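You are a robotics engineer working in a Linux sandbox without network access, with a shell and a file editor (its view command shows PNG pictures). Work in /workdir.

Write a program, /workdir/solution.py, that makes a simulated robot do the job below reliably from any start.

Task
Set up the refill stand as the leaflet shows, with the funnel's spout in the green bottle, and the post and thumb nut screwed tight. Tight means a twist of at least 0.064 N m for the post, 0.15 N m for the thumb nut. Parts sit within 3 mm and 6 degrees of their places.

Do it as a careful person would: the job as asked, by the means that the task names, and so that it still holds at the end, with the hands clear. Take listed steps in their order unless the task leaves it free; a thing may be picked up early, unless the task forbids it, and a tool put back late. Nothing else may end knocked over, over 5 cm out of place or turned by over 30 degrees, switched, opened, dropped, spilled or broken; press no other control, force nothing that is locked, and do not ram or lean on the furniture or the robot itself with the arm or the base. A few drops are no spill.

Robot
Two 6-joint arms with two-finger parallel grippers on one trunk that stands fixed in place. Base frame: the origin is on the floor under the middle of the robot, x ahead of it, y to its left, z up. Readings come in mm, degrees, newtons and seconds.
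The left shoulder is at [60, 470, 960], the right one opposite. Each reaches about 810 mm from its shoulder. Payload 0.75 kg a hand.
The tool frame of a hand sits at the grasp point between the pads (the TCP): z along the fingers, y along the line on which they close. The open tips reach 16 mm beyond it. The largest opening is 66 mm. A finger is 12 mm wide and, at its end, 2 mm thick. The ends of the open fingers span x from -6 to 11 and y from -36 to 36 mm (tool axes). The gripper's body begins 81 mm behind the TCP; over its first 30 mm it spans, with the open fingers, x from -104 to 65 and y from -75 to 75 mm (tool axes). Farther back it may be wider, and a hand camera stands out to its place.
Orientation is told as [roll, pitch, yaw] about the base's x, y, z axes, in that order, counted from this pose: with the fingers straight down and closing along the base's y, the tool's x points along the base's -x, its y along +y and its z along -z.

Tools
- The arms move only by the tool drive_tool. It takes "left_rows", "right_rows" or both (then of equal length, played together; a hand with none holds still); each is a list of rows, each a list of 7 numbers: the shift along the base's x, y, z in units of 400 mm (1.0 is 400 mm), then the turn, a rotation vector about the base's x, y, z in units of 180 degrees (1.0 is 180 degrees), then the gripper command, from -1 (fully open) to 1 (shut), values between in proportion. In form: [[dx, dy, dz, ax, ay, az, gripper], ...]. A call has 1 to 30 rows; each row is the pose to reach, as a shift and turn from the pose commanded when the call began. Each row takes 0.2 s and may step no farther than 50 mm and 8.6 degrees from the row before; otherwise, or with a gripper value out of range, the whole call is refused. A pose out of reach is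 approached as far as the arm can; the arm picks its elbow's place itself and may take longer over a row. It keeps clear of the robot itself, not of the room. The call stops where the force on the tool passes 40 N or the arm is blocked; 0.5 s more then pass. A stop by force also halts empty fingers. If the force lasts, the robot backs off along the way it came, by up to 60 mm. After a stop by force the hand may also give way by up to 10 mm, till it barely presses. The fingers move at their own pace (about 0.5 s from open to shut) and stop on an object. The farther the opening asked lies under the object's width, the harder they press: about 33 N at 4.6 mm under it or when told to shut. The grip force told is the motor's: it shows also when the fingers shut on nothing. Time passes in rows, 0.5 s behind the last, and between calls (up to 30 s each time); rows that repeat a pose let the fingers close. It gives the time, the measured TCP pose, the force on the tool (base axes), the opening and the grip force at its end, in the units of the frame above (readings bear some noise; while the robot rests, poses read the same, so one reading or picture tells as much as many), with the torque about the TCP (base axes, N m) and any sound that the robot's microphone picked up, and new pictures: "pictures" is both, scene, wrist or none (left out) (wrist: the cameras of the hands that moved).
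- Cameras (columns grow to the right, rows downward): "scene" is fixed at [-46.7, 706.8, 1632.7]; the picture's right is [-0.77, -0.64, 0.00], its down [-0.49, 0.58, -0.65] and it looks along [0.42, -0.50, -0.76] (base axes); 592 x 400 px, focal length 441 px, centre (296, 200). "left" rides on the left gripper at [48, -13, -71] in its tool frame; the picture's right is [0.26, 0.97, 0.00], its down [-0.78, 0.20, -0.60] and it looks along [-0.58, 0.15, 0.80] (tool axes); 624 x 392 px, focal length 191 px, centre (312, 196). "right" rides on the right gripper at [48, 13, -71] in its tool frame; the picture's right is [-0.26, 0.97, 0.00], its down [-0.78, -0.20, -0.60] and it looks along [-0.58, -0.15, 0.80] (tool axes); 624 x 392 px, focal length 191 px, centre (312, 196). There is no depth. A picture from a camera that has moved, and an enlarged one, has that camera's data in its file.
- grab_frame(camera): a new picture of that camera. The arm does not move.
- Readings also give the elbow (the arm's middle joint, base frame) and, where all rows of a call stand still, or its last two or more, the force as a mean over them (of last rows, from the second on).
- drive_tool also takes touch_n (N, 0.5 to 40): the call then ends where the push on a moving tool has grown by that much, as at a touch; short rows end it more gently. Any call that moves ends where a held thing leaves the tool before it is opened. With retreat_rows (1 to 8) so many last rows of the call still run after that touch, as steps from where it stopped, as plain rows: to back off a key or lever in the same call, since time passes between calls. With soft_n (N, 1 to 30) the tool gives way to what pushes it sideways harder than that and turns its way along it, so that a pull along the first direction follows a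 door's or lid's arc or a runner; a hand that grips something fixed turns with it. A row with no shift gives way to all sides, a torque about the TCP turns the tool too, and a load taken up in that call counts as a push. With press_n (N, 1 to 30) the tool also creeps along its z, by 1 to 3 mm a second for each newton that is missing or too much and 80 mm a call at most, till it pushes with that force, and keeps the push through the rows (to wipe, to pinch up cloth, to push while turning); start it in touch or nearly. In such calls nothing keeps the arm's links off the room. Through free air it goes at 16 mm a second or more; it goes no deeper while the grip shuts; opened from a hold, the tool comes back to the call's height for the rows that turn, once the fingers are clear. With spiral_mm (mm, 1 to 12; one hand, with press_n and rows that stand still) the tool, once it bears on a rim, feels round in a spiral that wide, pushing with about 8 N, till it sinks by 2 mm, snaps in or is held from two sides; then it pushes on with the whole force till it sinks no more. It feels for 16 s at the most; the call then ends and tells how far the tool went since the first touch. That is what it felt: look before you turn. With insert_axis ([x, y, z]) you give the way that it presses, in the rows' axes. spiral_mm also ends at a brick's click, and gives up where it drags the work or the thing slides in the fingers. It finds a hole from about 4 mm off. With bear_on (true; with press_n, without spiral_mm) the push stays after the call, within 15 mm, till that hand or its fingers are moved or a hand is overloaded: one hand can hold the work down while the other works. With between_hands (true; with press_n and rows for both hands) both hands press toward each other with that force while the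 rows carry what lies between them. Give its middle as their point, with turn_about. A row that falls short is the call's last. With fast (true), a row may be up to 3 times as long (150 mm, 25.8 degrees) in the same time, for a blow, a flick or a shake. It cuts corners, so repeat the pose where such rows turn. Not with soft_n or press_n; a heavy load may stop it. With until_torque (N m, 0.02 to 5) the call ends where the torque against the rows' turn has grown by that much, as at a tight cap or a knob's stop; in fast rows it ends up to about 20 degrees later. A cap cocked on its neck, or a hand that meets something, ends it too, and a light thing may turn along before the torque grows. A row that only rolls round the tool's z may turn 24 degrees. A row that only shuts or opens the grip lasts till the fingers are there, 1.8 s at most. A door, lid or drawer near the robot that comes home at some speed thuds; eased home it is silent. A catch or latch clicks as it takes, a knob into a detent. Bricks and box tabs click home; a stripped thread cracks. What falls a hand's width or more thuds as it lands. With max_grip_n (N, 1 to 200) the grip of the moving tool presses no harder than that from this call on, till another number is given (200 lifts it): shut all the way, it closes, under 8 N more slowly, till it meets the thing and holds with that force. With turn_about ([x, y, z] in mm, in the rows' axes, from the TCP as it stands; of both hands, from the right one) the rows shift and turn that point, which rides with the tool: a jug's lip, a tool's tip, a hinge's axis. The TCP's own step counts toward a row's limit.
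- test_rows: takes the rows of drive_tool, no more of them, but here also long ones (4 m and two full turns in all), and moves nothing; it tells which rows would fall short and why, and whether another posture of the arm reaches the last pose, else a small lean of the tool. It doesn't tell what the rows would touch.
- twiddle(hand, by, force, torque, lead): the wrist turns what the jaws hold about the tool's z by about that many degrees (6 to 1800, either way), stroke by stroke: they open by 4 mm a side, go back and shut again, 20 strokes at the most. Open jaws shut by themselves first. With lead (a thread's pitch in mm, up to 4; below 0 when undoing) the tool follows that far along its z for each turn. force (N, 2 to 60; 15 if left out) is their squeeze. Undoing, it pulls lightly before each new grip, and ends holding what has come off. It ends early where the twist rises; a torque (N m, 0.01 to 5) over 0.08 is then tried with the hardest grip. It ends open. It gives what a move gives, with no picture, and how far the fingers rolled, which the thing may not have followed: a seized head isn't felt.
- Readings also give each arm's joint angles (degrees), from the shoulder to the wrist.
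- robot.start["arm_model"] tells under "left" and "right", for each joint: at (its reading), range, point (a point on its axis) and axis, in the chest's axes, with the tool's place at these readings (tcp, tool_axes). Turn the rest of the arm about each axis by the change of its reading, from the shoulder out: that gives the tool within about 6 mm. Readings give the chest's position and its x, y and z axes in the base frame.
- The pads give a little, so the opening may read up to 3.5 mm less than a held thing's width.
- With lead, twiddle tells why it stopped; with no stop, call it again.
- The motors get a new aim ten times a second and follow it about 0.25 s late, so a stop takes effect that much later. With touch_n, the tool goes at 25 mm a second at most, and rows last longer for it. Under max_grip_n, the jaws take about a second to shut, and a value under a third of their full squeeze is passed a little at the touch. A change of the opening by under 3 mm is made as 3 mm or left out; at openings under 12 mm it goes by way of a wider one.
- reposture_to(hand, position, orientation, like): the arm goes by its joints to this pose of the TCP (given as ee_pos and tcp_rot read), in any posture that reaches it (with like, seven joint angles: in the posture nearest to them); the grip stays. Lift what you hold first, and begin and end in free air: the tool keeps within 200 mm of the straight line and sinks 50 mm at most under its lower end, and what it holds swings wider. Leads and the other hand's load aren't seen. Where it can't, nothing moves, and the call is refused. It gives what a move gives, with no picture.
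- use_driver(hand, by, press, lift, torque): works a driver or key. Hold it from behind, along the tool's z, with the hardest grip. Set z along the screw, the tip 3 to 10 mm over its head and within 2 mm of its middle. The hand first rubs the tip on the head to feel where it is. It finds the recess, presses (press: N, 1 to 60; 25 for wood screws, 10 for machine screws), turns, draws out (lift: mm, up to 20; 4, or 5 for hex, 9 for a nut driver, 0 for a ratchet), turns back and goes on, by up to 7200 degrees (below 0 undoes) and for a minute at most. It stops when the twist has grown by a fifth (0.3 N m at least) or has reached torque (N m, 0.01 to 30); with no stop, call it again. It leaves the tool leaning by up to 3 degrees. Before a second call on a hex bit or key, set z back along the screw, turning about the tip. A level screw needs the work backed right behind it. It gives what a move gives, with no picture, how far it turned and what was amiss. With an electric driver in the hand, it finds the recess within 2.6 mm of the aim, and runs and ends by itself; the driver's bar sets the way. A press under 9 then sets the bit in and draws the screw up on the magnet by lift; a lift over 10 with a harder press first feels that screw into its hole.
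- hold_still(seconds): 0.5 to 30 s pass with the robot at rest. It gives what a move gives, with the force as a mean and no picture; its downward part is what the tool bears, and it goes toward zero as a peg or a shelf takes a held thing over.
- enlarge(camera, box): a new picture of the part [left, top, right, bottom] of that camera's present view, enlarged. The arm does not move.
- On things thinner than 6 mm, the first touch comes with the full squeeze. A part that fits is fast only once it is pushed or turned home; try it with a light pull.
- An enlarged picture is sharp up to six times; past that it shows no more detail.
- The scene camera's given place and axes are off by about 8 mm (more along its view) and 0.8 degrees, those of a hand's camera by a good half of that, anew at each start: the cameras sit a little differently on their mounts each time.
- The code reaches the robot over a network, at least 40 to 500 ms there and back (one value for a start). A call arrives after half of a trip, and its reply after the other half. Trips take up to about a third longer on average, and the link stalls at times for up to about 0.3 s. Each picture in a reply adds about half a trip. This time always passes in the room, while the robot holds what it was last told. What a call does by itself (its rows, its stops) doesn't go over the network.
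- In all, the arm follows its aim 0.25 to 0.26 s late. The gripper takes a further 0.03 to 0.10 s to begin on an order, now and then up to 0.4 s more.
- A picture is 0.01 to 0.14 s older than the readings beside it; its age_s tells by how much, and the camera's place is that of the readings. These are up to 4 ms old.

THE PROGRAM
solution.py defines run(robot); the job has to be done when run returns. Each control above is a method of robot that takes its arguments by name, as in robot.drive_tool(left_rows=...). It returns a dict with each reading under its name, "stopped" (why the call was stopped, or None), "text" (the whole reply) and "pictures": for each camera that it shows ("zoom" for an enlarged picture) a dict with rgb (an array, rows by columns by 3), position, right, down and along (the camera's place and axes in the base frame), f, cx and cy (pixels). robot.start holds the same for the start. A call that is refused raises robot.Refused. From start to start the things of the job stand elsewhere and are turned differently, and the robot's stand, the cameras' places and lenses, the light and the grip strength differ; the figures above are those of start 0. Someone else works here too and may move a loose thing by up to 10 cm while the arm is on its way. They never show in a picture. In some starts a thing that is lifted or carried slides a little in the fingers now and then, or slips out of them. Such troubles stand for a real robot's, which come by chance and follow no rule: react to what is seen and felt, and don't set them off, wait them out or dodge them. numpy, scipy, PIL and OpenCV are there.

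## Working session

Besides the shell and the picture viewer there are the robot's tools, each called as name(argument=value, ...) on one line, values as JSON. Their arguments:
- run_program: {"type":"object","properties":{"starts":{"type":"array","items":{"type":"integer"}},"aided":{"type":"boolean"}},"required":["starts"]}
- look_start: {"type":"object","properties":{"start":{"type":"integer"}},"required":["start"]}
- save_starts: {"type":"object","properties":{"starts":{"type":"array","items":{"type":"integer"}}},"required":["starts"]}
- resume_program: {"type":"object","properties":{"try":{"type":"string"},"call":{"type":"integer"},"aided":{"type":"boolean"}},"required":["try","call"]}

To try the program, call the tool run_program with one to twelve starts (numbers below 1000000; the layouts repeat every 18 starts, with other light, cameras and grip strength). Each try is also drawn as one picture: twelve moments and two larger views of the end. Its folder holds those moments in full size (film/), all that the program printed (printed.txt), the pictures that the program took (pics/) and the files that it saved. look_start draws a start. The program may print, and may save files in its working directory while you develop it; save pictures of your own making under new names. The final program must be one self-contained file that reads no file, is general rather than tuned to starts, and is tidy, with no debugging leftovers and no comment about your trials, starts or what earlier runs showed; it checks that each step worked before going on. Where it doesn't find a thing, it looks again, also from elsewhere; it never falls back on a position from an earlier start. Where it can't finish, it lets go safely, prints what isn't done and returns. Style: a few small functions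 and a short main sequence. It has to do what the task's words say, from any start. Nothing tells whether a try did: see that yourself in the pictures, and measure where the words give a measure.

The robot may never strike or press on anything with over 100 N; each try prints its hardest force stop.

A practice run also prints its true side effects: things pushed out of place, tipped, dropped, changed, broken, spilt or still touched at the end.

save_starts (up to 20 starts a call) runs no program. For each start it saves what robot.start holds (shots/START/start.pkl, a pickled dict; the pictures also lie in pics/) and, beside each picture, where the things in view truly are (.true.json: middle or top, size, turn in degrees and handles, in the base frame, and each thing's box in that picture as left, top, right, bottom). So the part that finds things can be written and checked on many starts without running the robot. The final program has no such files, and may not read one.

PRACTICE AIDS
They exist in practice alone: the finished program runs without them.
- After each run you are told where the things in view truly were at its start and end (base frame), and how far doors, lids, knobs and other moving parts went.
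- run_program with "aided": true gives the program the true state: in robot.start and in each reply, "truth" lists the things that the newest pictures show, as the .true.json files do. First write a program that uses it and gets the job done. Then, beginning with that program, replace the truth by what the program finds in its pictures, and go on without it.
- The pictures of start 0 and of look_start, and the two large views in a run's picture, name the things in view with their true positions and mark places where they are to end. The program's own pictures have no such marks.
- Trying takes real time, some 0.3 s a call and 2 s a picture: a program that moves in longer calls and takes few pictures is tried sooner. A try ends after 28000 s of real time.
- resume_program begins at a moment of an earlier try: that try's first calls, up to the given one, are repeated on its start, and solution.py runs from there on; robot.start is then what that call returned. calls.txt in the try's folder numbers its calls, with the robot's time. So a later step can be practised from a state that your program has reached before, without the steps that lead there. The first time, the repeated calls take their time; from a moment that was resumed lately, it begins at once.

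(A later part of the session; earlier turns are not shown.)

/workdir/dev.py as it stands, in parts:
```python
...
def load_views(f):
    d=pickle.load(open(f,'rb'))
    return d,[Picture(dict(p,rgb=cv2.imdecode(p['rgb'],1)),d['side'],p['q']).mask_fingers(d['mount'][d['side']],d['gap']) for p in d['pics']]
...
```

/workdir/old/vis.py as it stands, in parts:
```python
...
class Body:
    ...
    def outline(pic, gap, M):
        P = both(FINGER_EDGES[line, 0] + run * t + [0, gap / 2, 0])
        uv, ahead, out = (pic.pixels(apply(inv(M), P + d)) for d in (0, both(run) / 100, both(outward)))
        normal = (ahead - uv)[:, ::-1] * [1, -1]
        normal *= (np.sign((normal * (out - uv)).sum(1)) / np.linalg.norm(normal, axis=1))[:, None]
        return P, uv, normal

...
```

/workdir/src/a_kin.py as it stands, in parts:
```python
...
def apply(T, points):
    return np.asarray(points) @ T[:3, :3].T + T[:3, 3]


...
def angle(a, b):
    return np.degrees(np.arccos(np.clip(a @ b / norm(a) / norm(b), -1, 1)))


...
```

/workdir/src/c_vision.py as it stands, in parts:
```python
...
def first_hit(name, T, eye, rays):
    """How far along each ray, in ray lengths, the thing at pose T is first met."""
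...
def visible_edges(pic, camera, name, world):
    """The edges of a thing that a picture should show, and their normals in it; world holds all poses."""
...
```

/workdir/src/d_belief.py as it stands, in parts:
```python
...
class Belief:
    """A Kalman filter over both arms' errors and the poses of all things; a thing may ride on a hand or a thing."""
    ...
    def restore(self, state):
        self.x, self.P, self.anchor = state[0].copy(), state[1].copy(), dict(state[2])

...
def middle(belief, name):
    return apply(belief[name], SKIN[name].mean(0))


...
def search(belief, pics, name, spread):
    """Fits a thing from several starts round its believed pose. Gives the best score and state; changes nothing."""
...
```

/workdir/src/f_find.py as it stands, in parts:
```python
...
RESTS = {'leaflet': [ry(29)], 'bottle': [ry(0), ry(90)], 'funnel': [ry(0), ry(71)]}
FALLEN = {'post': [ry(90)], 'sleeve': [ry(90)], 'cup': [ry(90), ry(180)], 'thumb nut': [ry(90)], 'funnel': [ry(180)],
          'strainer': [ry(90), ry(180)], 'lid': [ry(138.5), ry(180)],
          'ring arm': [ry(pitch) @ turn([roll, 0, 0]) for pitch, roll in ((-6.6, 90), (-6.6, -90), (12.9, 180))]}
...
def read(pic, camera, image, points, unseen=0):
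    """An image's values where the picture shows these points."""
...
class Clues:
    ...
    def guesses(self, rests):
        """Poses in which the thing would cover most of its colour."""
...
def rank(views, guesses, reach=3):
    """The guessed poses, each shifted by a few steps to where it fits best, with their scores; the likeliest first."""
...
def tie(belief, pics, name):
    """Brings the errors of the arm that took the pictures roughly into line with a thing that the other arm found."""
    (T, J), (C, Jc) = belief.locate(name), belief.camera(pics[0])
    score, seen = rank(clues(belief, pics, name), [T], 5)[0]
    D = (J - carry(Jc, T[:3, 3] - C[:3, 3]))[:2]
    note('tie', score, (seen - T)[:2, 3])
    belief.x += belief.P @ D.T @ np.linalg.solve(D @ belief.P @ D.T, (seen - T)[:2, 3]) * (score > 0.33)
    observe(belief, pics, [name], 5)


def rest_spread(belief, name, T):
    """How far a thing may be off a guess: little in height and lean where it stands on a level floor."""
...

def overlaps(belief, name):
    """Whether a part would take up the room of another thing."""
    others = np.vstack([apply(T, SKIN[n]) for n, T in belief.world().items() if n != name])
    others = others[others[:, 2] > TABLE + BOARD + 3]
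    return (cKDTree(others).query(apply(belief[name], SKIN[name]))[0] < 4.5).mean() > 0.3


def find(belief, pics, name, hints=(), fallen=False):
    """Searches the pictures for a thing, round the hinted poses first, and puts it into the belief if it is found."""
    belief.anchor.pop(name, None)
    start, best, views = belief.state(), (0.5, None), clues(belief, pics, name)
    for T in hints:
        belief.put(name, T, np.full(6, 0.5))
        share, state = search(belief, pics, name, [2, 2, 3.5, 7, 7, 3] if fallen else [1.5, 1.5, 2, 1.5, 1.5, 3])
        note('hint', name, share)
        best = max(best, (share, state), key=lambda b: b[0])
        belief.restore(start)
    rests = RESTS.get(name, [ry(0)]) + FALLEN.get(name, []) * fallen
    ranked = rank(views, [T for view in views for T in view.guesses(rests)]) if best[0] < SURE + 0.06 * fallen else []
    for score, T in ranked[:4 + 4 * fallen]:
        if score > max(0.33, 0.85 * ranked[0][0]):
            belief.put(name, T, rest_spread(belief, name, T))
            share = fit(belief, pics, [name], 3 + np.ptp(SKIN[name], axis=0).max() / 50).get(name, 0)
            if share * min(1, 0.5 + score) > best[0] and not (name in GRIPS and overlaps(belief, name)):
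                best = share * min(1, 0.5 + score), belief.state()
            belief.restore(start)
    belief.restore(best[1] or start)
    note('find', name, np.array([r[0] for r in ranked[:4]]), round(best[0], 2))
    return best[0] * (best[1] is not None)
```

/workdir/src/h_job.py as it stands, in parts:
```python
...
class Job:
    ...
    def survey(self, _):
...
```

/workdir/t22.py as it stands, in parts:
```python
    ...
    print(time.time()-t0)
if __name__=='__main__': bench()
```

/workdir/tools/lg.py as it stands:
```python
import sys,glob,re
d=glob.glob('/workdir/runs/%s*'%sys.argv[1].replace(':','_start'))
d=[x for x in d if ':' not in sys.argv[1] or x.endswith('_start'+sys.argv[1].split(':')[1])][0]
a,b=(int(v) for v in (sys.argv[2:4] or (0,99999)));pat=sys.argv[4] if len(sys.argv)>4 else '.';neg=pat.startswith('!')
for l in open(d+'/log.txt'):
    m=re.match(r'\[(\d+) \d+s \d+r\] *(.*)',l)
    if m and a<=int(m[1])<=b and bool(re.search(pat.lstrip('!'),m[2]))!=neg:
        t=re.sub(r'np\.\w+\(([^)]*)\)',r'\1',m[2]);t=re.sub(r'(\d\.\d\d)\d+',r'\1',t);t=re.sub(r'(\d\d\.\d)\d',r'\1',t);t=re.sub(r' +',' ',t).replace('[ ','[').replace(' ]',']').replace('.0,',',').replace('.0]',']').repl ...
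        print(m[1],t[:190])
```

```bash
cd /workdir && sed -n 270,530p src/h_job.py; cat dev.py
```

```text
        R = np.eye(3) if arm.held == 'ring arm' else swing(T[:3, 2], UP) @ T[:3, :3]
        return seat.pose(self.belief) @ pose(height * UP, R) @ inv(self.belief[arm.held]) @ arm.tool

    def lower(self, arm, seat):
        """Lowers the held part with a light push; where it catches, the push grows and leans toward the seat's axis."""
        at, catches, against = self.offset(arm.held, seat)[:3, 3], 0, np.zeros(3)
        while at[2] > 1.5 * (catches > 0) and catches < 4:
            goal = against + max(at[2] - 7 - 1.5 * catches, -5) * UP
            arm.must(arm.line(shift(arm.tool, seat.pose(self.belief)[:3, :3] @ (goal - at)), mm=4, free=False))
            before, at = at, self.offset(arm.held, seat)[:3, 3]
            catches = (catches + 1) * (before[2] - at[2] < 1.5)
            against = np.clip(against - at * [1, 1, 0], -4, 4) * (catches > 0)
            note('down', at, arm.reply[arm.side + '_force'], catches)

    def insert(self, arm, seat):
        """Lines the held part up over a seat and lowers it; where it stops short, lifts it a little and tries anew."""
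        belief, name, tool = self.belief, arm.held, plan_place(arm, seat)

        def height():
            return self.offset(name, seat)[2, 3]

        def look():
            self.see(arm, name, apply(seat.pose(belief), seat.drop * UP))

        if tool is None:
            raise Trouble('the %s cannot be set down as it is held' % name)
        arm.travel(seat.raised(seat.drop + 22).pose(belief) @ tool)
        look()
        for _ in range(6):
            free = height() > seat.drop - 7
            arm.must(arm.line(self.over(arm, seat, (seat.drop if free else height()) + 7), mm=6, free=free))
            look()
            if free:
                arm.settle((inv(arm.tool) @ belief[name])[:3, 3], apply(seat.pose(belief), (seat.drop + 2.5) * UP))
            note('lined up', int(free) * 1., self.offset(name, seat)[:3, 3], angle(self.offset(name, seat)[:3, 2], UP))
            self.lower(arm, seat)
            belief.loosen(name, np.ones(6))
            belief.loosen('foot', [.7, .7, 0, 0, 0, .5])
            look()
            note('seen', self.offset(name, seat)[:3, 3], angle(self.offset(name, seat)[:3, 2], UP))
            if height() < max(2.5, min(5, seat.drop / 3)):
                return
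        raise Trouble('the %s does not go in' % name)

    def release(self, arm, parent=None):
        name, T = arm.held, self.belief[arm.held]
        self.belief.put(name, T, [1.5, 1.5, 2, 1.5, 1.5, 2], parent)
        arm.ease()
        arm.let_go()
        self.see(arm, name)

    def spots(self, name):
        """Free seats on the table and the boards, the handiest first."""
        belief, out = self.belief, [HOLDERS[name]] if name in HOLDERS else []
        places = grid((max(240, shadow(belief, BOARDS)[:, 0].min()), 480), (-350, 350), 15)
        rim = places[:, None] + [rz(a)[:, 0] * (np.abs(SKIN[name][:, 0]).max() + 10) for a in range(0, 360, 30)]
        places[:, 2] = floor_at(belief, places)
        tubes = [seat.pose(belief)[:3, 3] for seat in HOLDERS.values()]
        others = np.vstack([shadow(belief, [n for n in belief.anchor if n not in (name, *BOARDS)]), *tubes])
        room = cKDTree(others[:, :2]).query(places[:, :2])[0] - np.abs(SKIN[name][:, 0]).max()
        score = np.minimum(room, 70) - norm(places - belief[name][:3, 3], axis=1) / 12
        score[(np.ptp(floor_at(belief, rim), axis=1) > 0) | (room < 15)] = -np.inf
        while len(out) < 6 and score.max() > -np.inf and name not in HOLDERS:
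            place = places[score.argmax()]
            out += [Seat('post board', inv(belief['post board']) @ pose(place, rz(yaw)), 3)
                    for yaw in range(0, 360, 90 if name == 'ring arm' else 360)]
            score[norm(places - place, axis=1) < 60] = -np.inf
        return out

    def set_aside(self, name, planners=(plan_move, plan_relay), then=None):
        """Stands a part upright on a free spot, from which it can be brought to the seat then; false if it can't."""
        belief = self.belief
        for planner, spot in itertools.product(planners, self.spots(name)):
            plan = planner(belief, name, belief[name], spot)
            note('aside', spot.pose(belief)[:3, 3], plan and plan[:2])
            if plan and (then is None or plan_move(belief, name, spot.pose(belief), then)):
                arm = self.pick(name, plan)
                self.insert(arm, spot)
                self.release(arm)
                return True
        return False

    def fetch(self, name, seat):
        """Gives an arm that holds the part so that it can go into the seat."""
        belief = self.belief
        for planner in plan_move, plan_relay:
            plan = planner(belief, name, belief[name], seat)
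            if not plan and self.set_aside(name, [planner], seat):
                plan = plan_move(belief, name, belief[name], seat)
            if plan:
                return self.pick(name, plan)
        raise Trouble('no hand can bring the %s to its place' % name, name)

    def mount(self, name):
        seat = first_seat(name)
        if self.holder() or not self.sits(name, seat):
            arm = self.holder() or self.fetch(name, seat)
            self.insert(self.use(arm.side), seat)
            self.release(arm, 'foot')
            if not self.sits(name, seat):
                raise Trouble('the %s does not sit right' % name, name)
        self.belief.put(name, self.belief[name], [.5, .5, .5, .5, .5, 1], 'foot')

    # ---- screwing

    def ring_miss(self):
        """The angle by which the ring arm points past the recess."""
        return bearing(self.offset('ring arm', SEATS['ring arm'])[:, 0])

    def centre_ring(self, helper):
        """Has the hand that holds the ring swing it over the recess."""
        belief, length = self.belief, RECESS - STUD
        for _ in range(15):
            belief.loosen('ring arm', [0, 0, .1, .5, .5, 1.5])
            self.see(helper, 'ring arm', apply(belief['ring arm'], [length, 0, -20]))
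            T, before, miss = belief['ring arm'], helper.tool[:3, 3], self.ring_miss()
            note('ring miss', miss)
            if abs(miss) > 0.6:
                step = rz(-np.clip(miss, -8, 8))[:, 0] - [1, 0, 0]
                helper.settle(np.zeros(3), before + T[:3, :3] @ step * length, 0.6, 3)
                belief.move('ring arm', T @ pose(R=rz(np.degrees((helper.tool[:3, 3] - before) @ T[:3, 1] / length))))
            if abs(miss) < 4:
                return

    def regrip(self, arm, name, roll, left, helper):
        """Opens, turns the wrist back, and grips again right on the axis, with left mm of thread to go."""
        belief, (height, width) = self.belief, GRIPS[name][0]
        arm.fingers(width + 14)
        arm.roll(roll)
        belief.loosen('foot', [2, 2, .05, .05, .05, 1.5])
        belief.loosen(name, [0, 0, 1 if helper else 0.2, 0, 0, 0])
        if helper:
            self.centre_ring(helper)
        self.see(arm, 'foot', apply(SEATS[name].pose(belief), height * UP))
        miss = arm.settle(8 * UP, apply(SEATS[name].pose(belief), (height + left + 0.5) * UP), 0.6, 4)
        note('regrip', miss, self.offset(name, SEATS[name])[:3, 3])
        if abs(arm.squeeze(HARD) - width + 1) > 2.5:
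            raise Trouble('the %s is not gripped' % name, name)

    def wind(self, arm, name, left, helper):
        """Turns a part down the last mm of its thread, stroke by stroke; true once it is tight."""
        belief, seat, (length, twist, enough) = self.belief, SEATS[name], THREADS[name]
        home = seat.pose(belief)[:3, 3]
        for _ in range(length + 6):
            self.regrip(arm, name, -150, left, helper)
            creep = (seat.pose(belief)[:3, 3] - home) * [1, 1, 0]
            free = arm.roll(150, -1.8 * UP - creep * min(0.6, 4 / (norm(creep) + 1e-6)), until_torque=0.4 * twist)
            note('stroke', free, arm.q[5], creep, arm.reply['right_moment'], arm.droop)
            sunk = min(left, (arm.q[5] + 150) / 290)
            belief.move(name, shift(belief[name], -sunk * UP))
            left = max(left - sunk, self.offset(name, seat)[2, 3] - 2)
            if not free or left == 0:
                self.regrip(arm, name, -30, left, helper)
                if arm.tighten(twist, enough):
                    return True
        return False

    def screw(self, name):
        belief, seat, length, width = self.belief, SEATS[name], THREADS[name][0], GRIPS[name][0][1]
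        arm, helper = self.use('right'), self.arms['left'] if name != 'post' else None
        left = np.clip(self.offset(name, seat)[2, 3], 0, length) if helper else length
        belief.put(name, seat.raised(left).pose(belief), [.3, .3, 1, .5, .5, 1], 'foot')
        self.approach(arm, name, plan_twist(belief, arm.side, name), width)
        if helper:
            self.approach(helper, 'ring arm', plan_steady(belief, helper.side), 46, [apply(belief['post'], SWEEP)])
            if abs(helper.squeeze(8) - 45) > 4:
                raise Trouble('the ring is not gripped', 'ring arm')
        tight = self.wind(arm, name, left, helper)
        arm.fingers(opening(width))
        belief.loosen('foot', [2, 2, .05, .05, .05, 1.5])
        if helper:
            helper.let_go(66)
            belief.loosen('ring arm', [0, 0, .1, .5, .5, 1.5])
            self.see(helper, 'ring arm')
            helper.travel(parking(helper.side), [apply(belief['post'], SWEEP)])
            note('ring miss', self.ring_miss())
        else:
            belief.put(name, seat.pose(belief), [.3, .3, .3, .3, .3, 1], 'foot')
        arm.line(backed(arm.tool, 50), mm=12)
        self.see(arm, 'foot')
        if not tight or not self.sits(name, seat):
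            raise Trouble('the %s is not tight' % name)

    # ---- coping

    def free_hands(self):
        """Draws the hands back and lifts what they hold clear; gives the name of a part that has left the fingers."""
        belief, dropped = self.belief, None
        for arm in self.arms.values():
            arm.pause()
            if arm.held and not arm.holds():
                dropped, T = arm.held, belief[arm.held]
                belief.put(dropped, pose([T[0, 3], T[1, 3], TABLE + BOARD]), [2, 2, 2, 2, 2, 2])
                arm.held = None
        for arm in self.away():
            if not arm.held:
                arm.let_go(min(66, max(arm.gap + 16, opening(arm.width))))
        if self.holder() and self.holder().tool[2, 3] < 1050:
            self.lift(self.holder())
        return dropped

    def unload(self):
        """Sets a held part down on a free spot, or else back where it was taken."""
        arm = self.holder() and self.use(self.holder().side)
        if arm:
            spot = next((spot for spot in self.spots(arm.held) if plan_place(arm, spot) is not None), None)
            if spot:
                self.insert(arm, spot)
            else:
                arm.travel(shift(arm.source, 65 * UP))
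                arm.line(arm.source, mm=8, free=False)
            self.release(arm)

    def recover(self, lost, failures):
        """Gets the hands out of a trouble and looks again at the thing that it was about."""
        lost, arm = self.free_hands() or lost, self.holder()
        if arm and (failures > 1 or lost != arm.held):
            self.unload()
        if lost in SHAPES and not self.holder():
            self.review(lost)

    def work(self):
        """Takes the steps in their order. After a trouble it looks again and goes on with the first step not done."""
        failures, lost = collections.Counter(), None
        while self.todo() and failures[self.todo()[0]] < 8:
            verb, name = step = self.todo()[0]
            try:
                if lost:
                    self.recover(lost, failures[step])
                    lost = None
                else:
                    note('STEP', *step)
                    getattr(self, verb)(name)
                    self.done.add(step)
            except Exception as trouble:
                print('Trying again: %s.' % trouble)
                note('TROUBLE', trouble, getattr(trouble, 'about', None) if isinstance(trouble, Trouble) else __import__('traceback').format_exc())
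                lost = getattr(trouble, 'about', None) or lost or name
                failures[step] += 1

    def finish(self):
        """Empties and parks the hands."""
        for _ in range(3):
                if self.todo():
                    self.free_hands()
                    self.unload()
                return self.use(None)


def run(robot):
    job = Job(robot)
    job.work()
    job.finish()
    print('Not done: %s.' % ', '.join('%s the %s' % step for step in job.todo()) if job.todo() else 'The stand is set up.')
import pickle,sys,json,glob,time
for _f in sorted(glob.glob('/workdir/src/*.py')): exec(compile(open(_f).read(),_f,'exec'))
np.set_printoptions(precision=2,suppress=True,linewidth=170)
SH={'stand foot':'foot','spacer sleeve':'sleeve','ring arm':'ring arm','bottle cup':'cup','refill bottle':'bottle','funnel lid':'lid','thumb nut':'thumb nut','post board':'post board','funnel board':'funnel board','funnel':'funnel','post':'post','strainer':'strainer','refill stand leaflet':'leaflet'}
def truth_pose(t):
    if 'leaflet' in t['name']:
        R=rz(t['yaw']+90);return pose(np.r_[t['centre'][:2],750]+R@[-94,0,0],R@ry(29))
    R=rz(t['yaw']);off=np.array([43.5 if t['name']=='ring arm' else 0,0,t['size'][2]/2])
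    p=np.array(t['centre'])-R@off
    if not t['tilt']: p[2]=t['foot_top_z'][0]
    return pose(p,R)
def draw(pic,cam,world,sc=2,names=None):
    im=cv2.resize(pic.rgb,None,fx=sc,fy=sc,interpolation=cv2.INTER_CUBIC)
    for n in names or world:
        e,_=visible_edges(pic,cam,n,world)
        for uv,o in zip(pic.pixels(apply(inv(cam)@world[n],e[:,:3])),e[:,9]):
            cv2.circle(im,tuple(((uv+.5)*sc*16-8).round().astype(int).tolist()),10,(255,0,255) if o else (0,255,255),-1,cv2.LINE_AA,4)
    return im
def save(path,ims,cols=2):
    h=max(i.shape[0] for i in ims);w=max(i.shape[1] for i in ims)
    M=np.zeros((h*((len(ims)+cols-1)//cols),w*cols,3),np.uint8)
    for k,i in enumerate(ims): M[k//cols*h:k//cols*h+i.shape[0],k%cols*w:k%cols*w+i.shape[1]]=i
    cv2.imwrite(path,M[...,::-1])
def loadpic(f):
    d=json.load(open(f[:-4]+'.json'));d['rgb']=cv2.imread(f)[...,::-1].copy();return Picture(d)
SURVEY=(18,20,22,23,24,26,29,31,33,34)
def survey_log(s): return pickle.load(open(f'/workdir/runs/013_start{s}/log.pkl','rb'))
def layout(s):
    TR={}
    for f in glob.glob(f'/workdir/shots/{s%18}/pics/*.true.json'):
        d=json.load(open(f));d=d if isinstance(d,list) else d.get('things') or list(d.values())[0]
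        for t in d:
            if t['name'] in SH and 'size' in t: TR[SH[t['name']]]=t
    return TR
def rundir(run): return sorted(glob.glob(f'/workdir/runs/{run.replace(":","_start")}*'),key=len)[0]
def load_look(run,n,when='after'):
    d=pickle.load(open(f'{rundir(run)}/look{n:04d}.pkl','rb'));B=Belief();B.restore(d[when]);B.motors=d['motors'];B.mount=d['mount']
    pics=[Picture(dict(p,rgb=cv2.imdecode(p['rgb'],1)),d['side'],d['q']).mask_fingers(B.mount[d['side']],d['gap']) for p in d['pics']]
    return B,pics,d
def load_views(f):
    d=pickle.load(open(f,'rb'))
    return d,[Picture(dict(p,rgb=cv2.imdecode(p['rgb'],1)),d['side'],p['q']).mask_fingers(d['mount'][d['side']],d['gap']) for p in d['pics']]
def ideal(s,parts=True):
    B=Belief();TR=layout(s)
    for n,t in TR.items():
        if n in BOARDS+('leaflet',) or parts: B.put(n,truth_pose(t),[1]*6)
    for side in SHOULDER: B.motors[side]=inverse(side,parking(side))
    return B
def seat_of(B,name):
    mate,x,z,_=SEATS[name];return B[mate]@pose([x,0,z])
def ideal(s,parts=True):
    B=Belief();TR=layout(s)
    if s%18==0: TR['funnel board']=dict(name='funnel board',centre=[440,185,781],yaw=-90,size=[210,210,62],tilt=0,foot_top_z=[750])
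    for n,t in TR.items():
        if n in BOARDS+('leaflet',) or parts: B.put(n,truth_pose(t),[1]*6)
    for side in SHOULDER: B.motors[side]=inverse(side,parking(side))
    return B
```

```bash
cd /workdir && cat t28.py; cat t26.py; ls runs/024_start53/views*; ls runs | tail -40; nproc; cat tools/sub.py
```

```text
from dev import *
# colour of the parts inside their true silhouettes in the survey views
import collections
acc=collections.defaultdict(list);NUT=[]
for d in sorted(glob.glob('runs/024_*')):
    st=pickle.load(open(sorted(glob.glob(d+'/state*.pkl'))[0],'rb'));B=Belief();B.__dict__.update(st['belief'])
    for f in sorted(glob.glob(d+'/views*.pkl'))[:2]:
        v,pics=load_views(f)
        for n in OWN[v['side']]:
            if n not in SEATS or n not in B or (d.endswith('53') and n=='thumb nut'): continue
            vals=[];px=[]
            for c in clues(B,pics,n):
                e,_=visible_edges(c.pic,c.camera,n,{**c.blinds,n:B[n]});o=e[e[:,9]>0]
                if len(o)<10: continue
                P=apply(B[n],o[:,:3]-o[:,6:9]/norm(o[:,6:9],axis=1,keepdims=True)*c.step/1.5);vals+=list(c.at(c.colour,P))
                if n=='thumb nut':
                    r,g,b=np.log(cv2.GaussianBlur(c.pic.rgb.astype(np.float32),(0,0),.9)+8).transpose(2,0,1);x=np.dstack([r-g,b-g,(r+g+b)/3])
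                    top=c.at(x,apply(B['post board'],grid((-80,80),(-80,30),8)+6*UP),np.nan);px+=list(c.at(x,P)-(np.nanmedian(top,0)-TINTS['board'][:3]))
            acc[n].append(np.mean(vals))
            if px: print(d[-2:],np.nanpercentile(px,[15,50,85],axis=0).T.round(2).tolist())
for n,v in acc.items(): print(n,np.array(v))
from dev import *
# t26.py run x y z radius viewcalls... : crops round a true place in saved views
run=sys.argv[1];P=np.array([float(v) for v in sys.argv[2:5]]);rad=float(sys.argv[5]);ims=[]
for n in sys.argv[6:]:
    d,pics=load_views(rundir(run)+'/views%04d.pkl'%int(n))
    st=[f for f in sorted(glob.glob(rundir(run)+'/state*.pkl')) if int(f[-8:-4])>=int(n)][0]
    B=Belief();B.__dict__.update(pickle.load(open(st,'rb'))['belief'])
    for p in pics:
        l=apply(inv(B.camera(p)[0]),P);uv=p.pixels(l);h=p.f*rad/l[2];sc=120/h
        M=np.array([[sc,0,120-sc*uv[0]],[0,sc,120-sc*uv[1]]]);im=cv2.warpAffine(p.rgb,M,(240,240),flags=cv2.INTER_CUBIC);cv2.putText(im,n,(5,20),0,.6,(255,255,255),1);ims.append(im)
save('v/a.png',ims,5)
runs/024_start53/views0019.pkl
runs/024_start53/views0038.pkl
runs/024_start53/views0047.pkl
runs/024_start53/views0056.pkl
runs/024_start53/views0071.pkl
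runs/024_start53/views0087.pkl
runs/024_start53/views0155.pkl
runs/024_start53/views0445.pkl
runs/024_start53/views0597.pkl
runs/024_start53/views0617.pkl
runs/024_start53/views0632.pkl
runs/024_start53/views0706.pkl
runs/024_start53/views0742.pkl
runs/024_start53/views0778.pkl
runs/024_start53/views0812.pkl
runs/024_start53/views0847.pkl
runs/024_start53/views0880.pkl
runs/024_start53/views0915.pkl
012_start22
013_start18
013_start20
013_start22
013_start23
013_start24
013_start26
013_start29
013_start31
013_start33
013_start34
014_start12
015_start3
016_start3
017_start3
018_start3
019_start3
020_start3
021_start0
021_start1
021_start13
021_start16
022_start0
022_start14
023_start41
023_start49
024_start38
024_start40
024_start42
024_start43
024_start44
024_start45
024_start46
024_start47
024_start50
024_start51
024_start53
024_start67
025_start44
026_start42
2
def sub(f,a,b,n=1):
    f=f if '/' in f or f.endswith('.py') else [g for g in __import__('glob').glob('/workdir/src/%s*'%f)][0]
    s=open(f).read();assert a in s,(f,a);open(f,'w').write(s.replace(a,b,n))
```

```bash
cd /workdir && cat > e.py <<'EOF'
from tools.sub import sub
sub('f',"""'green': (-.45, -.67, 4.1, .15, .17, .4),
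         'blue':""","""'green': (-.45, -.67, 4.1, .15, .17, .4),
         'brass': (.29, -1.1, 3.85, .09, .25, .27), 'blue':""")
sub('f',"'thumb nut': ['yellow', 'glare'], 'funnel': ['white', 'glare', 'grey'], 'strainer': ['blue'],\n         'lid': ['grey']}",
 "'thumb nut': ['yellow', 'glare', 'brass'], 'funnel': ['white', 'glare', 'grey'],\n         'strainer': ['blue'], 'lid': ['grey']}")
sub('f',"'funnel': [ry(0), ry(71)]}","'funnel': [ry(0), ry(71)], 'thumb nut': [ry(0), ry(22)]}")
sub('f',"""

def clues(belief""","""
    def inner_colour(self, T):
        \"\"\"How much of the thing's colour there is at each point just inside its outline.\"\"\"
        e = visible_edges(self.pic, self.camera, self.name, {**self.blinds, self.name: T})[0]
        e = e[e[:, 9] > 0]
        return self.at(self.colour, apply(T, e[:, :3] - e[:, 6:9] / norm(e[:, 6:9], axis=1, keepdims=True) * self.step / 1.5))


def clues(belief""")
EOF
python3 e.py
cat > t29.py <<'EOF'
from dev import *
# replays the survey of saved runs
import multiprocessing as mp
def note(*w): LOG.append(' '.join(str(x) if not isinstance(x,(float,np.floating)) else '%.2f'%x for x in w))
def one(d):
    global LOG;LOG=[]
    V=[load_views(f) for f in sorted(glob.glob(d+'/views*.pkl'))[:2]]
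    J=Job.__new__(Job);J.belief=B=Belief();J.done=set();B.mount=V[1][0]['mount'];B.motors=V[1][0]['motors']
    by={v['side']:p for v,p in V};J.views=lambda side,poses:by[side];unsure=[];J.review=unsure.append
    t=time.time();J.survey(0);out=d[5:]+' %.0fs unsure %s'%(time.time()-t,unsure)
    TR=V[1][0]['truth']
    for n in SHAPES:
        if n=='leaflet': continue
        if n not in B: out+='\n   MISSING '+n;continue
        if n in TR:
            e=apply(B[n],(SKIN[n].max(0)+SKIN[n].min(0))/2)-TR[n]['centre']
            if norm(e)>9: out+='\n   OFF %s %s tilt %.0f/%s'%(n,e,angle(B[n][:3,2],UP),TR[n]['tilt'])
    if '-v' in sys.argv: out+='\n'+'\n'.join('      '+l for l in LOG)
    else: out+='\n      '+' '.join(l.split()[1][:4]+':'+l.split()[-1] for l in LOG if l.startswith('find'))+' '+' '.join(l for l in LOG if l.startswith('tie'))
    cols=[]
    for side in SIDES:
        for n in OWN[side]:
            if n in SEATS and n in B: cols.append('%s:%.2f'%(n[:4],np.concatenate([c.inner_colour(B[n]) for c in clues(B,by[side],n)]).mean()))
    return out+'\n      colour '+' '.join(cols)
if __name__=='__main__':
    ds=[d for a in sys.argv[1:] if a[0]!='-' for d in sorted(glob.glob('runs/'+a.replace(':','_start')+'*'))]
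    with mp.Pool(2) as p:
        for o in p.imap(one,ds): print(o,flush=True)
EOF
export OMP_NUM_THREADS=1 OPENBLAS_NUM_THREADS=1; time python3 t29.py 024
```

```text
024_start38 57s unsure []
   OFF post [-257.58  -24.8    -6.03] tilt 1/0
       
      colour cup:0.92 bott:0.84 stra:0.67 funn:0.75 lid:0.22 post:0.54 slee:0.81 ring:0.93 thum:0.76
024_start40 55s unsure []
       
      colour cup:0.93 bott:0.81 stra:0.68 funn:0.69 lid:0.79 post:0.68 slee:0.63 ring:0.89 thum:0.73
024_start42 50s unsure []
       
      colour cup:0.96 bott:0.77 stra:0.64 funn:0.91 lid:0.85 post:0.60 slee:0.83 ring:0.92 thum:0.64
024_start43 52s unsure []
       
      colour cup:0.83 bott:0.73 stra:0.75 funn:0.44 lid:0.68 post:0.62 slee:0.73 ring:0.96 thum:0.75
024_start44 52s unsure []
   OFF bottle [-7.13  7.03  0.55] tilt 90/90
   OFF funnel [-5.94  7.59  2.33] tilt 69/70
       
      colour cup:0.92 bott:0.80 stra:0.50 funn:0.84 lid:0.79 post:0.60 slee:0.69 ring:0.95 thum:0.93
024_start45 54s unsure ['bottle']
       
      colour cup:0.96 bott:0.68 stra:0.52 funn:0.89 lid:0.87 post:0.62 slee:0.71 ring:0.89 thum:0.89
024_start46 55s unsure []
   OFF funnel board [-6.31  7.44  0.18] tilt 1/0
   OFF cup [-8.8   6.52  0.06] tilt 0/0
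   OFF bottle [-9.46  6.74 -0.24] tilt 0/0
   OFF funnel [-8.21  8.41 -0.53] tilt 2/0
   OFF strainer [-7.59  6.63  1.58] tilt 1/0
   OFF lid [-7.48  6.74  0.16] tilt 0/0
       
      colour cup:0.91 bott:0.86 stra:0.50 funn:0.58 lid:0.85 post:0.54 slee:0.76 ring:0.95 thum:0.33
024_start47 53s unsure []
       
      colour cup:0.92 bott:0.85 stra:0.62 funn:0.91 lid:0.79 post:0.54 slee:0.77 ring:0.93 thum:0.81
024_start50 53s unsure []
       
      colour cup:0.92 bott:0.82 stra:0.73 funn:0.74 lid:0.84 post:0.52 slee:0.76 ring:0.96 thum:0.83
024_start51 49s unsure []
       
      colour cup:0.87 bott:0.84 stra:0.86 funn:0.91 lid:0.79 post:0.58 slee:0.76 ring:0.95 thum:0.53
024_start53 56s unsure ['post']
       
      colour cup:0.92 bott:0.83 stra:0.83 funn:0.71 lid:0.79 post:0.54 slee:0.74 ring:0.93 thum:0.77
024_start67 52s unsure []
   OFF post board [-7.04 -7.4   0.85] tilt 0/0
   OFF post [-5.52 -9.31 -1.05] tilt 1/0
   OFF sleeve [-8.08 -9.94 -0.06] tilt 0/0
   OFF bottle [ 3.22 -9.38 -0.4 ] tilt 90/90
   OFF ring arm [-8.3  -8.71 -0.22] tilt 7/6
   OFF thumb nut [-9.61 -7.08 -1.25] tilt 20/21
   OFF funnel [ 2.04 -8.98 -1.86] tilt 0/0
       
      colour cup:0.66 bott:0.90 stra:0.84 funn:0.47 lid:0.72 post:0.61 slee:0.76 ring:0.80 thum:0.79
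real	5m32.047s
user	10m44.287s
sys	0m5.440s
```

```bash
cd /workdir && sed -i 's/^def one(d):/import dev;dev.note=note\ndef one(d):/' t29.py && export OMP_NUM_THREADS=1 OPENBLAS_NUM_THREADS=1; time python3 t29.py 024:38 024:53 -v; head -40 runs/024_start38/log.txt | cut -c1-200
```

```text
024_start38 51s unsure []
   OFF post [-257.58  -24.8    -6.03] tilt 1/0
      find funnel board [0.57 0.56 0.52 0.51] 0.70
      find post board [0.54 0.53 0.52 0.51] 0.79
      find foot [0.67 0.57 0.56 0.55] 0.77
      tie 0.59 [-23.57 -11.79]
      find leaflet [0.68 0.63 0.63 0.6 ] 0.78
      find cup [0.81 0.8  0.78 0.7 ] 0.78
      find bottle [0.76 0.72 0.72 0.55] 0.75
      find strainer [0.83 0.83 0.82 0.73] 0.75
      hint funnel 0.35
      find funnel [0.59 0.59 0.39 0.38] 0.68
      find lid [0.42 0.4  0.39 0.38] 0.66
      hint post 0.59
      find post [0.54 0.53 0.52 0.44] 0.60
      find sleeve [0.74 0.73 0.73 0.38] 0.80
      find ring arm [0.76 0.74 0.67 0.46] 0.77
      find thumb nut [0.75 0.73 0.73 0.73] 0.76
      colour cup:0.92 bott:0.84 stra:0.67 funn:0.75 lid:0.22 post:0.54 slee:0.81 ring:0.93 thum:0.76
024_start53 51s unsure ['post']
      find funnel board [0.59 0.59 0.59 0.58] 0.74
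      find post board [0.55 0.54 0.53 0.52] 0.75
      find foot [0.62 0.61 0.6  0.57] 0.77
      tie 0.57 [-27.5  -23.57]
      find leaflet [0.61 0.6  0.59 0.59] 0.73
      find cup [0.83 0.6  0.41 0.4 ] 0.78
      find bottle [0.76 0.68 0.67 0.66] 0.76
      find strainer [0.82 0.72 0.52 0.33] 0.74
      hint funnel 0.33
      find funnel [0.48 0.46 0.46 0.44] 0.78
      find lid [0.64 0.62 0.44 0.42] 0.71
      hint post 0.58
      find post [0.59 0.53 0.47 0.43] 0.58
      find sleeve [0.76 0.75 0.75 0.5 ] 0.82
      find ring arm [0.71 0.7  0.56 0.47] 0.75
      find thumb nut [0.44 0.44 0.43 0.43] 0.61
      colour cup:0.92 bott:0.83 stra:0.83 funn:0.71 lid:0.79 post:0.54 slee:0.74 ring:0.93 thum:0.77
[0 0s 0r] STEP survey table
[19 21s 17r] find funnel board [0.57 0.56 0.52 0.51] 0.70
[38 44s 39r] find post board [0.54 0.53 0.52 0.51] 0.79
[38 44s 67r] find foot [0.67 0.57 0.56 0.55] 0.77
[38 44s 109r] find leaflet [0.7  0.69 0.66 0.66] 0.77
[38 44s 115r] find cup [0.84 0.8  0.78 0.46] 0.79
[38 44s 143r] find bottle [0.75 0.75 0.74 0.71] 0.77
[38 44s 148r] find strainer [0.84 0.84 0.84 0.54] 0.76
[38 44s 148r] hint funnel 0.35
[38 44s 189r] find funnel [0.61 0.59 0.41 0.4 ] 0.68
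[38 44s 195r] find lid [0.43 0.42 0.38 0.37] 0.66
[38 44s 195r] hint post 0.60
[38 44s 202r] find post [0.53 0.52 0.52 0.5 ] 0.60
[38 44s 207r] find sleeve [0.73 0.73 0.73 0.7 ] 0.80
[38 44s 225r] find ring arm [0.79 0.72 0.7  0.5 ] 0.77
[38 44s 228r] find thumb nut [0.7  0.27 0.27 0.27] 0.75
[38 44s 228r]     funnel board err [-13.84  -2.94  -0.39] tilt 0.8/0 yaw -93.1/-93.0 [377.0, 273.0, 781.0] @ 38
[38 44s 228r]     post board err [ 5.23 -1.99  0.86] tilt 0.3/0 yaw -87.5/-87.0 [413.0, -223.0, 775.0] @ 38
[38 44s 228r]     foot err [ 7.12  0.7  -0.46] tilt 0.2/0 yaw -179.8/-180.0 [392.0, -19.0, 765.0] @ 38
[38 44s 228r]     cup err [-12.93  -1.91  -0.97] tilt 1.8/0 yaw -8.5/-87.0 [325.0, 374.0, 768.0] @ 38
[38 44s 228r]     bottle err [-13.97  -3.54  -1.25] tilt 0.1/0 yaw 3.5/-177.0 [400.0, 364.0, 802.0] @ 38
[38 44s 228r]     strainer err [-15.4   -1.64   0.95] tilt 0.6/0 yaw 6.2/-34.0 [317.0, 188.0, 766.0] @ 38
[38 44s 228r]     funnel err [-14.57  -4.05  -0.65] tilt 1.3/0 yaw 2.0/82.0 [472.0, 256.0, 798.0] @ 38
[38 44s 228r]     lid err [-15.24  -3.03  -2.43] tilt 12.7/13 yaw -4.2/-29.0 [483.0, 159.0, 769.0] @ 38
[38 44s 228r]     post err [ 6.68 -3.06  0.57] tilt 1.9/0 yaw -87.5/-87.0 [476.0, -175.0, 839.0] @ 38
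[38 44s 228r]     sleeve err [ 5.44 -2.68  0.03] tilt 0.4/0 yaw 4.3/-87.0 [480.0, -275.0, 815.0] @ 38
[38 44s 228r]     ring arm err [ 4.85 -1.96  0.03] tilt 1.7/0 yaw 99.5/99.0 [342.0, -280.0, 771.0] @ 38
[38 44s 228r]     thumb nut err [ 5.39 -1.09  0.35] tilt 2.7/0 yaw -13.4/-110.0 [316.0, -175.0, 763.0] @ 38
[39 75s 242r] CHECKPOINT survey table 39
[39 75s 242r] STEP position foot
[44 84s 249r] look right {funnelB:0.33 postB:0.80 foot:0.64 strainer:0.34 lid:0.22 post:0.76 ringarm:0.80}
[50 88s 253r] look right {funnelB:0.21 postB:0.74 foot:0.61 strainer:0.33 lid:0.16 ringarm:0.59}
[50 88s 255r] again foot 0.62
[53 93s 258r] shove 2.96 0 3.39 [ 0.02 -3.01 -0.96  0.35 -0.97 -0.47] [10.9, 8.9, -1.0]
[54 94s 259r] shove 5.35 2.08 3.35 [ 0.05 -5.79  0.29  0.38 -0.64 -0.95] [12.0, 7.8, -1.7]
[55 96s 260r] shove 7.94 4.35 3.32 [ 0.07 -7.55  1.07  0.43 -0.41 -1.23] [14.7, 6.9, -0.9]
[56 97s 261r] shove 10.14 6.58 3.30 [ 0.08 -8.23  1.6   0.2   0.04 -1.24] [6.2, -2.2, 2.5]
[57 98s 262r] shove 12.51 8.94 3.30 [ 0.08 -8.83  2.21  0.04 -0.41 -1.1 ] [16.6, 4.1, 1.6]
[58 100s 263r] shove 14.31 11.26 3.28 [ 0.09 -9.41  2.76 -0.14 -0.14 -1.21] [11.7, -3.0, 5.0]
[59 101s 264r] shove 16.21 13.75 3.28 [ 0.1  -9.87  3.1   0.09 -0.18 -1.38] [18.5, -0.1, 9.2]
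real	0m53.903s
user	1m43.212s
sys	0m1.287s
```

```bash
cd /workdir && cat > e.py <<'EOF'
from tools.sub import sub
s=open('src/f_find.py').read()
i=s.index('def overlaps(')
s=s[:i]+'''def overlaps(belief, name):
    """Whether a part would take up the room of another thing, or lie within one."""
    world, around = {n: T for n, T in belief.world().items() if n != name}, [rz(a)[:, 0] for a in range(0, 360, 60)]
    others = np.vstack([apply(T, SKIN[n]) for n, T in world.items()])
    gaps = cKDTree(others[others[:, 2] > TABLE + BOARD + 3]).query(apply(belief[name], SKIN[name]))[0]
    return (gaps < 4.5).mean() > 0.3 or any(
        first_hit(n, T, middle(belief, name), np.array(around)).max() < 60 for n, T in world.items())


def tinted(belief, views, name):
    """1 where a thing has its colour, less where it lacks it."""
    colour = np.concatenate([view.inner_colour(belief[name]) for view in views])
    return min(1, 0.6 + 2 * colour.sum() / max(1, len(colour)))


def find(belief, pics, name, hints=(), fallen=False):
    """Searches the pictures for a thing, round the hinted poses first, and puts it into the belief if it is found."""
    belief.anchor.pop(name, None)
    start, best, views = belief.state(), (0.5 + 0.05 * fallen, None), clues(belief, pics, name)
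    for T in hints:
        belief.put(name, T, np.full(6, 0.5))
        share, state = search(belief, pics, name, [2, 2, 3.5, 7, 7, 3] if fallen else [1.5, 1.5, 2, 1.5, 1.5, 3])
        note('hint', name, share, tinted(belief, views, name))
        best = max(best, (share * tinted(belief, views, name), state), key=lambda b: b[0])
        belief.restore(start)
    rests, to_beat = RESTS.get(name, [ry(0)]) + FALLEN.get(name, []) * fallen, best[0] + 0.07 * bool(best[1])
    ranked = rank(views, [T for view in views for T in view.guesses(rests)]) if best[0] < SURE + 0.06 * fallen else []
    for score, T in ranked[:4 + 4 * fallen]:
        if score > max(0.33, 0.85 * ranked[0][0]):
            belief.put(name, T, rest_spread(belief, name, T))
            share = fit(belief, pics, [name], 3 + np.ptp(SKIN[name], axis=0).max() / 50).get(name, 0)
            share *= min(1, 0.5 + score) * tinted(belief, views, name)
            if share > max(best[0], to_beat) and not (name in GRIPS and overlaps(belief, name)):
                best = share, belief.state()
            belief.restore(start)
    belief.restore(best[1] or start)
    note('find', name, np.array([r[0] for r in ranked[:4]]), round(best[0], 2))
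    return best[0] * bool(best[1])


'''
open('src/f_find.py','w').write(s)
sub('f',"[T], 5)[0]","[T], 7)[0]")
sub('g_push',"- 685,","- 665,")
EOF
python3 e.py; export OMP_NUM_THREADS=1 OPENBLAS_NUM_THREADS=1; time python3 t29.py 024; python3 tools/lg.py 024:40 0 2000 'place|plan|TROUBLE|awkward' | head -30
```

```text
024_start38 51s unsure []
      funn:0.70 post:0.79 foot:0.77 leaf:0.78 cup:0.78 bott:0.75 stra:0.75 funn:0.68 lid:0.66 post:0.59 slee:0.80 ring:0.76 thum:0.77 tie 0.59 [-23.57 -11.79]
      colour cup:0.92 bott:0.84 stra:0.67 funn:0.76 lid:0.22 post:0.55 slee:0.80 ring:0.93 thum:0.76
024_start40 49s unsure []
      funn:0.74 post:0.80 foot:0.75 leaf:0.69 cup:0.77 bott:0.70 stra:0.69 funn:0.82 lid:0.69 post:0.62 slee:0.73 ring:0.77 thum:0.75 tie 0.60 [-7.86 -7.86]
      colour cup:0.93 bott:0.81 stra:0.68 funn:0.69 lid:0.79 post:0.68 slee:0.63 ring:0.89 thum:0.73
024_start42 47s unsure []
      funn:0.76 post:0.78 foot:0.64 leaf:0.78 cup:0.78 bott:0.83 stra:0.77 funn:0.73 lid:0.74 post:0.64 slee:0.82 ring:0.75 thum:0.78 tie 0.64 [ -3.93 -11.79]
      colour cup:0.96 bott:0.77 stra:0.64 funn:0.91 lid:0.85 post:0.60 slee:0.83 ring:0.92 thum:0.64
024_start43 48s unsure []
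      funn:0.64 post:0.80 foot:0.80 leaf:0.77 cup:0.77 bott:0.77 stra:0.73 funn:0.67 lid:0.67 post:0.63 slee:0.76 ring:0.76 thum:0.71 tie 0.59 [ -7.86 -11.79]
      colour cup:0.83 bott:0.73 stra:0.75 funn:0.44 lid:0.68 post:0.62 slee:0.73 ring:0.96 thum:0.75
024_start44 47s unsure []
   OFF bottle [-7.13  7.03  0.55] tilt 90/90
   OFF funnel [-5.94  7.59  2.33] tilt 69/70
      funn:0.76 post:0.78 foot:0.78 leaf:0.77 cup:0.78 bott:0.84 stra:0.67 funn:0.81 lid:0.73 post:0.64 slee:0.79 ring:0.79 thum:0.72 tie 0.59 [  0.   -11.79]
      colour cup:0.92 bott:0.80 stra:0.50 funn:0.84 lid:0.79 post:0.60 slee:0.69 ring:0.95 thum:0.93
024_start45 50s unsure ['bottle']
      funn:0.63 post:0.78 foot:0.71 leaf:0.78 cup:0.82 bott:0.51 stra:0.73 funn:0.68 lid:0.66 post:0.62 slee:0.73 ring:0.76 thum:0.78 tie 0.63 [-11.79  -7.86]
      colour cup:0.96 bott:0.68 stra:0.52 funn:0.89 lid:0.87 post:0.62 slee:0.71 ring:0.89 thum:0.89
024_start46 51s unsure []
   OFF funnel board [-6.31  7.44  0.18] tilt 1/0
   OFF cup [-8.8   6.52  0.06] tilt 0/0
   OFF bottle [-9.46  6.74 -0.24] tilt 0/0
   OFF funnel [-8.21  8.41 -0.53] tilt 2/0
   OFF strainer [-7.59  6.63  1.58] tilt 1/0
   OFF lid [-7.48  6.74  0.16] tilt 0/0
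      funn:0.76 post:0.80 foot:0.77 leaf:0.78 cup:0.75 bott:0.76 stra:0.78 funn:0.72 lid:0.71 post:0.69 slee:0.81 ring:0.79 thum:0.77 tie 0.69 [11.79  0.  ]
      colour cup:0.91 bott:0.86 stra:0.50 funn:0.58 lid:0.85 post:0.54 slee:0.76 ring:0.95 thum:0.33
024_start47 50s unsure []
      funn:0.75 post:0.74 foot:0.79 leaf:0.74 cup:0.77 bott:0.74 stra:0.71 funn:0.71 lid:0.73 post:0.67 slee:0.83 ring:0.78 thum:0.67 tie 0.51 [-19.64 -19.64]
      colour cup:0.92 bott:0.85 stra:0.62 funn:0.91 lid:0.79 post:0.54 slee:0.77 ring:0.93 thum:0.81
024_start50 49s unsure []
      funn:0.76 post:0.78 foot:0.80 leaf:0.77 cup:0.76 bott:0.71 stra:0.68 funn:0.68 lid:0.71 post:0.65 slee:0.82 ring:0.77 thum:0.66 tie 0.65 [ -3.93 -11.79]
      colour cup:0.92 bott:0.82 stra:0.73 funn:0.74 lid:0.84 post:0.52 slee:0.76 ring:0.96 thum:0.83
024_start51 46s unsure []
      funn:0.76 post:0.80 foot:0.77 leaf:0.78 cup:0.77 bott:0.74 stra:0.78 funn:0.78 lid:0.70 post:0.65 slee:0.83 ring:0.78 thum:0.73 tie 0.67 [-15.71   0.  ]
      colour cup:0.87 bott:0.84 stra:0.86 funn:0.91 lid:0.79 post:0.58 slee:0.76 ring:0.95 thum:0.53
024_start53 51s unsure ['post']
      funn:0.74 post:0.75 foot:0.77 leaf:0.73 cup:0.78 bott:0.76 stra:0.74 funn:0.78 lid:0.71 post:0.58 slee:0.82 ring:0.75 thum:0.61 tie 0.57 [-27.5  -23.57]
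      colour cup:0.92 bott:0.83 stra:0.83 funn:0.71 lid:0.79 post:0.54 slee:0.74 ring:0.93 thum:0.77
024_start67 49s unsure []
   OFF post board [-7.04 -7.4   0.85] tilt 0/0
   OFF post [-5.52 -9.31 -1.05] tilt 1/0
   OFF sleeve [-8.08 -9.94 -0.06] tilt 0/0
   OFF bottle [ 3.22 -9.38 -0.4 ] tilt 90/90
   OFF ring arm [-8.3  -8.71 -0.22] tilt 7/6
   OFF thumb nut [-9.61 -7.08 -1.25] tilt 20/21
   OFF funnel [ 2.04 -8.98 -1.86] tilt 0/0
      funn:0.77 post:0.80 foot:0.79 leaf:0.73 cup:0.78 bott:0.84 stra:0.71 funn:0.67 lid:0.70 post:0.63 slee:0.77 ring:0.75 thum:0.72 tie 0.48 [-27.5  -19.64]
      colour cup:0.66 bott:0.90 stra:0.84 funn:0.47 lid:0.72 post:0.61 slee:0.76 ring:0.80 thum:0.79
40 awkward 0.00
41 plan post (5.62, 'right') 0.00 12 None
59 place 3.13
60 TROUBLE the right arm was stopped None
75 plan post (5.63, 'right') 0.00 12 None
94 place 3.03
197 plan sleeve (5.56, 'right') 0.00 22 None
218 place 2.96
305 plan cup (25.5, 'left') 45.0 58 None
322 place inf
322 TROUBLE the cup cannot be set down as it is held None
326 place inf
326 TROUBLE the cup cannot be set down as it is held None
330 place 7.88
330 place 7.88
362 plan cup (25.5, 'left') 45.0 58 None
378 place 19.6
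420 plan bottle (9.53, 'left') 45.0 38 None
439 place 3.05
466 plan ring arm (5.53, 'right') 0.00 28 None
488 place 3.01
543 TROUBLE the ring arm is not where it was ring arm
558 plan thumb nut (11.9, 'right') 0.00 28 None
572 TROUBLE the right arm was stopped None
587 plan thumb nut (12.4, 'right') 0.00 28 None
605 place 2.99
714 TROUBLE the left arm was stopped None
750 TROUBLE the ring arm is not where it was ring arm
782 TROUBLE the ring arm is not where it was ring arm
814 TROUBLE the ring arm is not where it was ring arm
real	5m4.657s
user	9m56.620s
sys	0m3.741s
```

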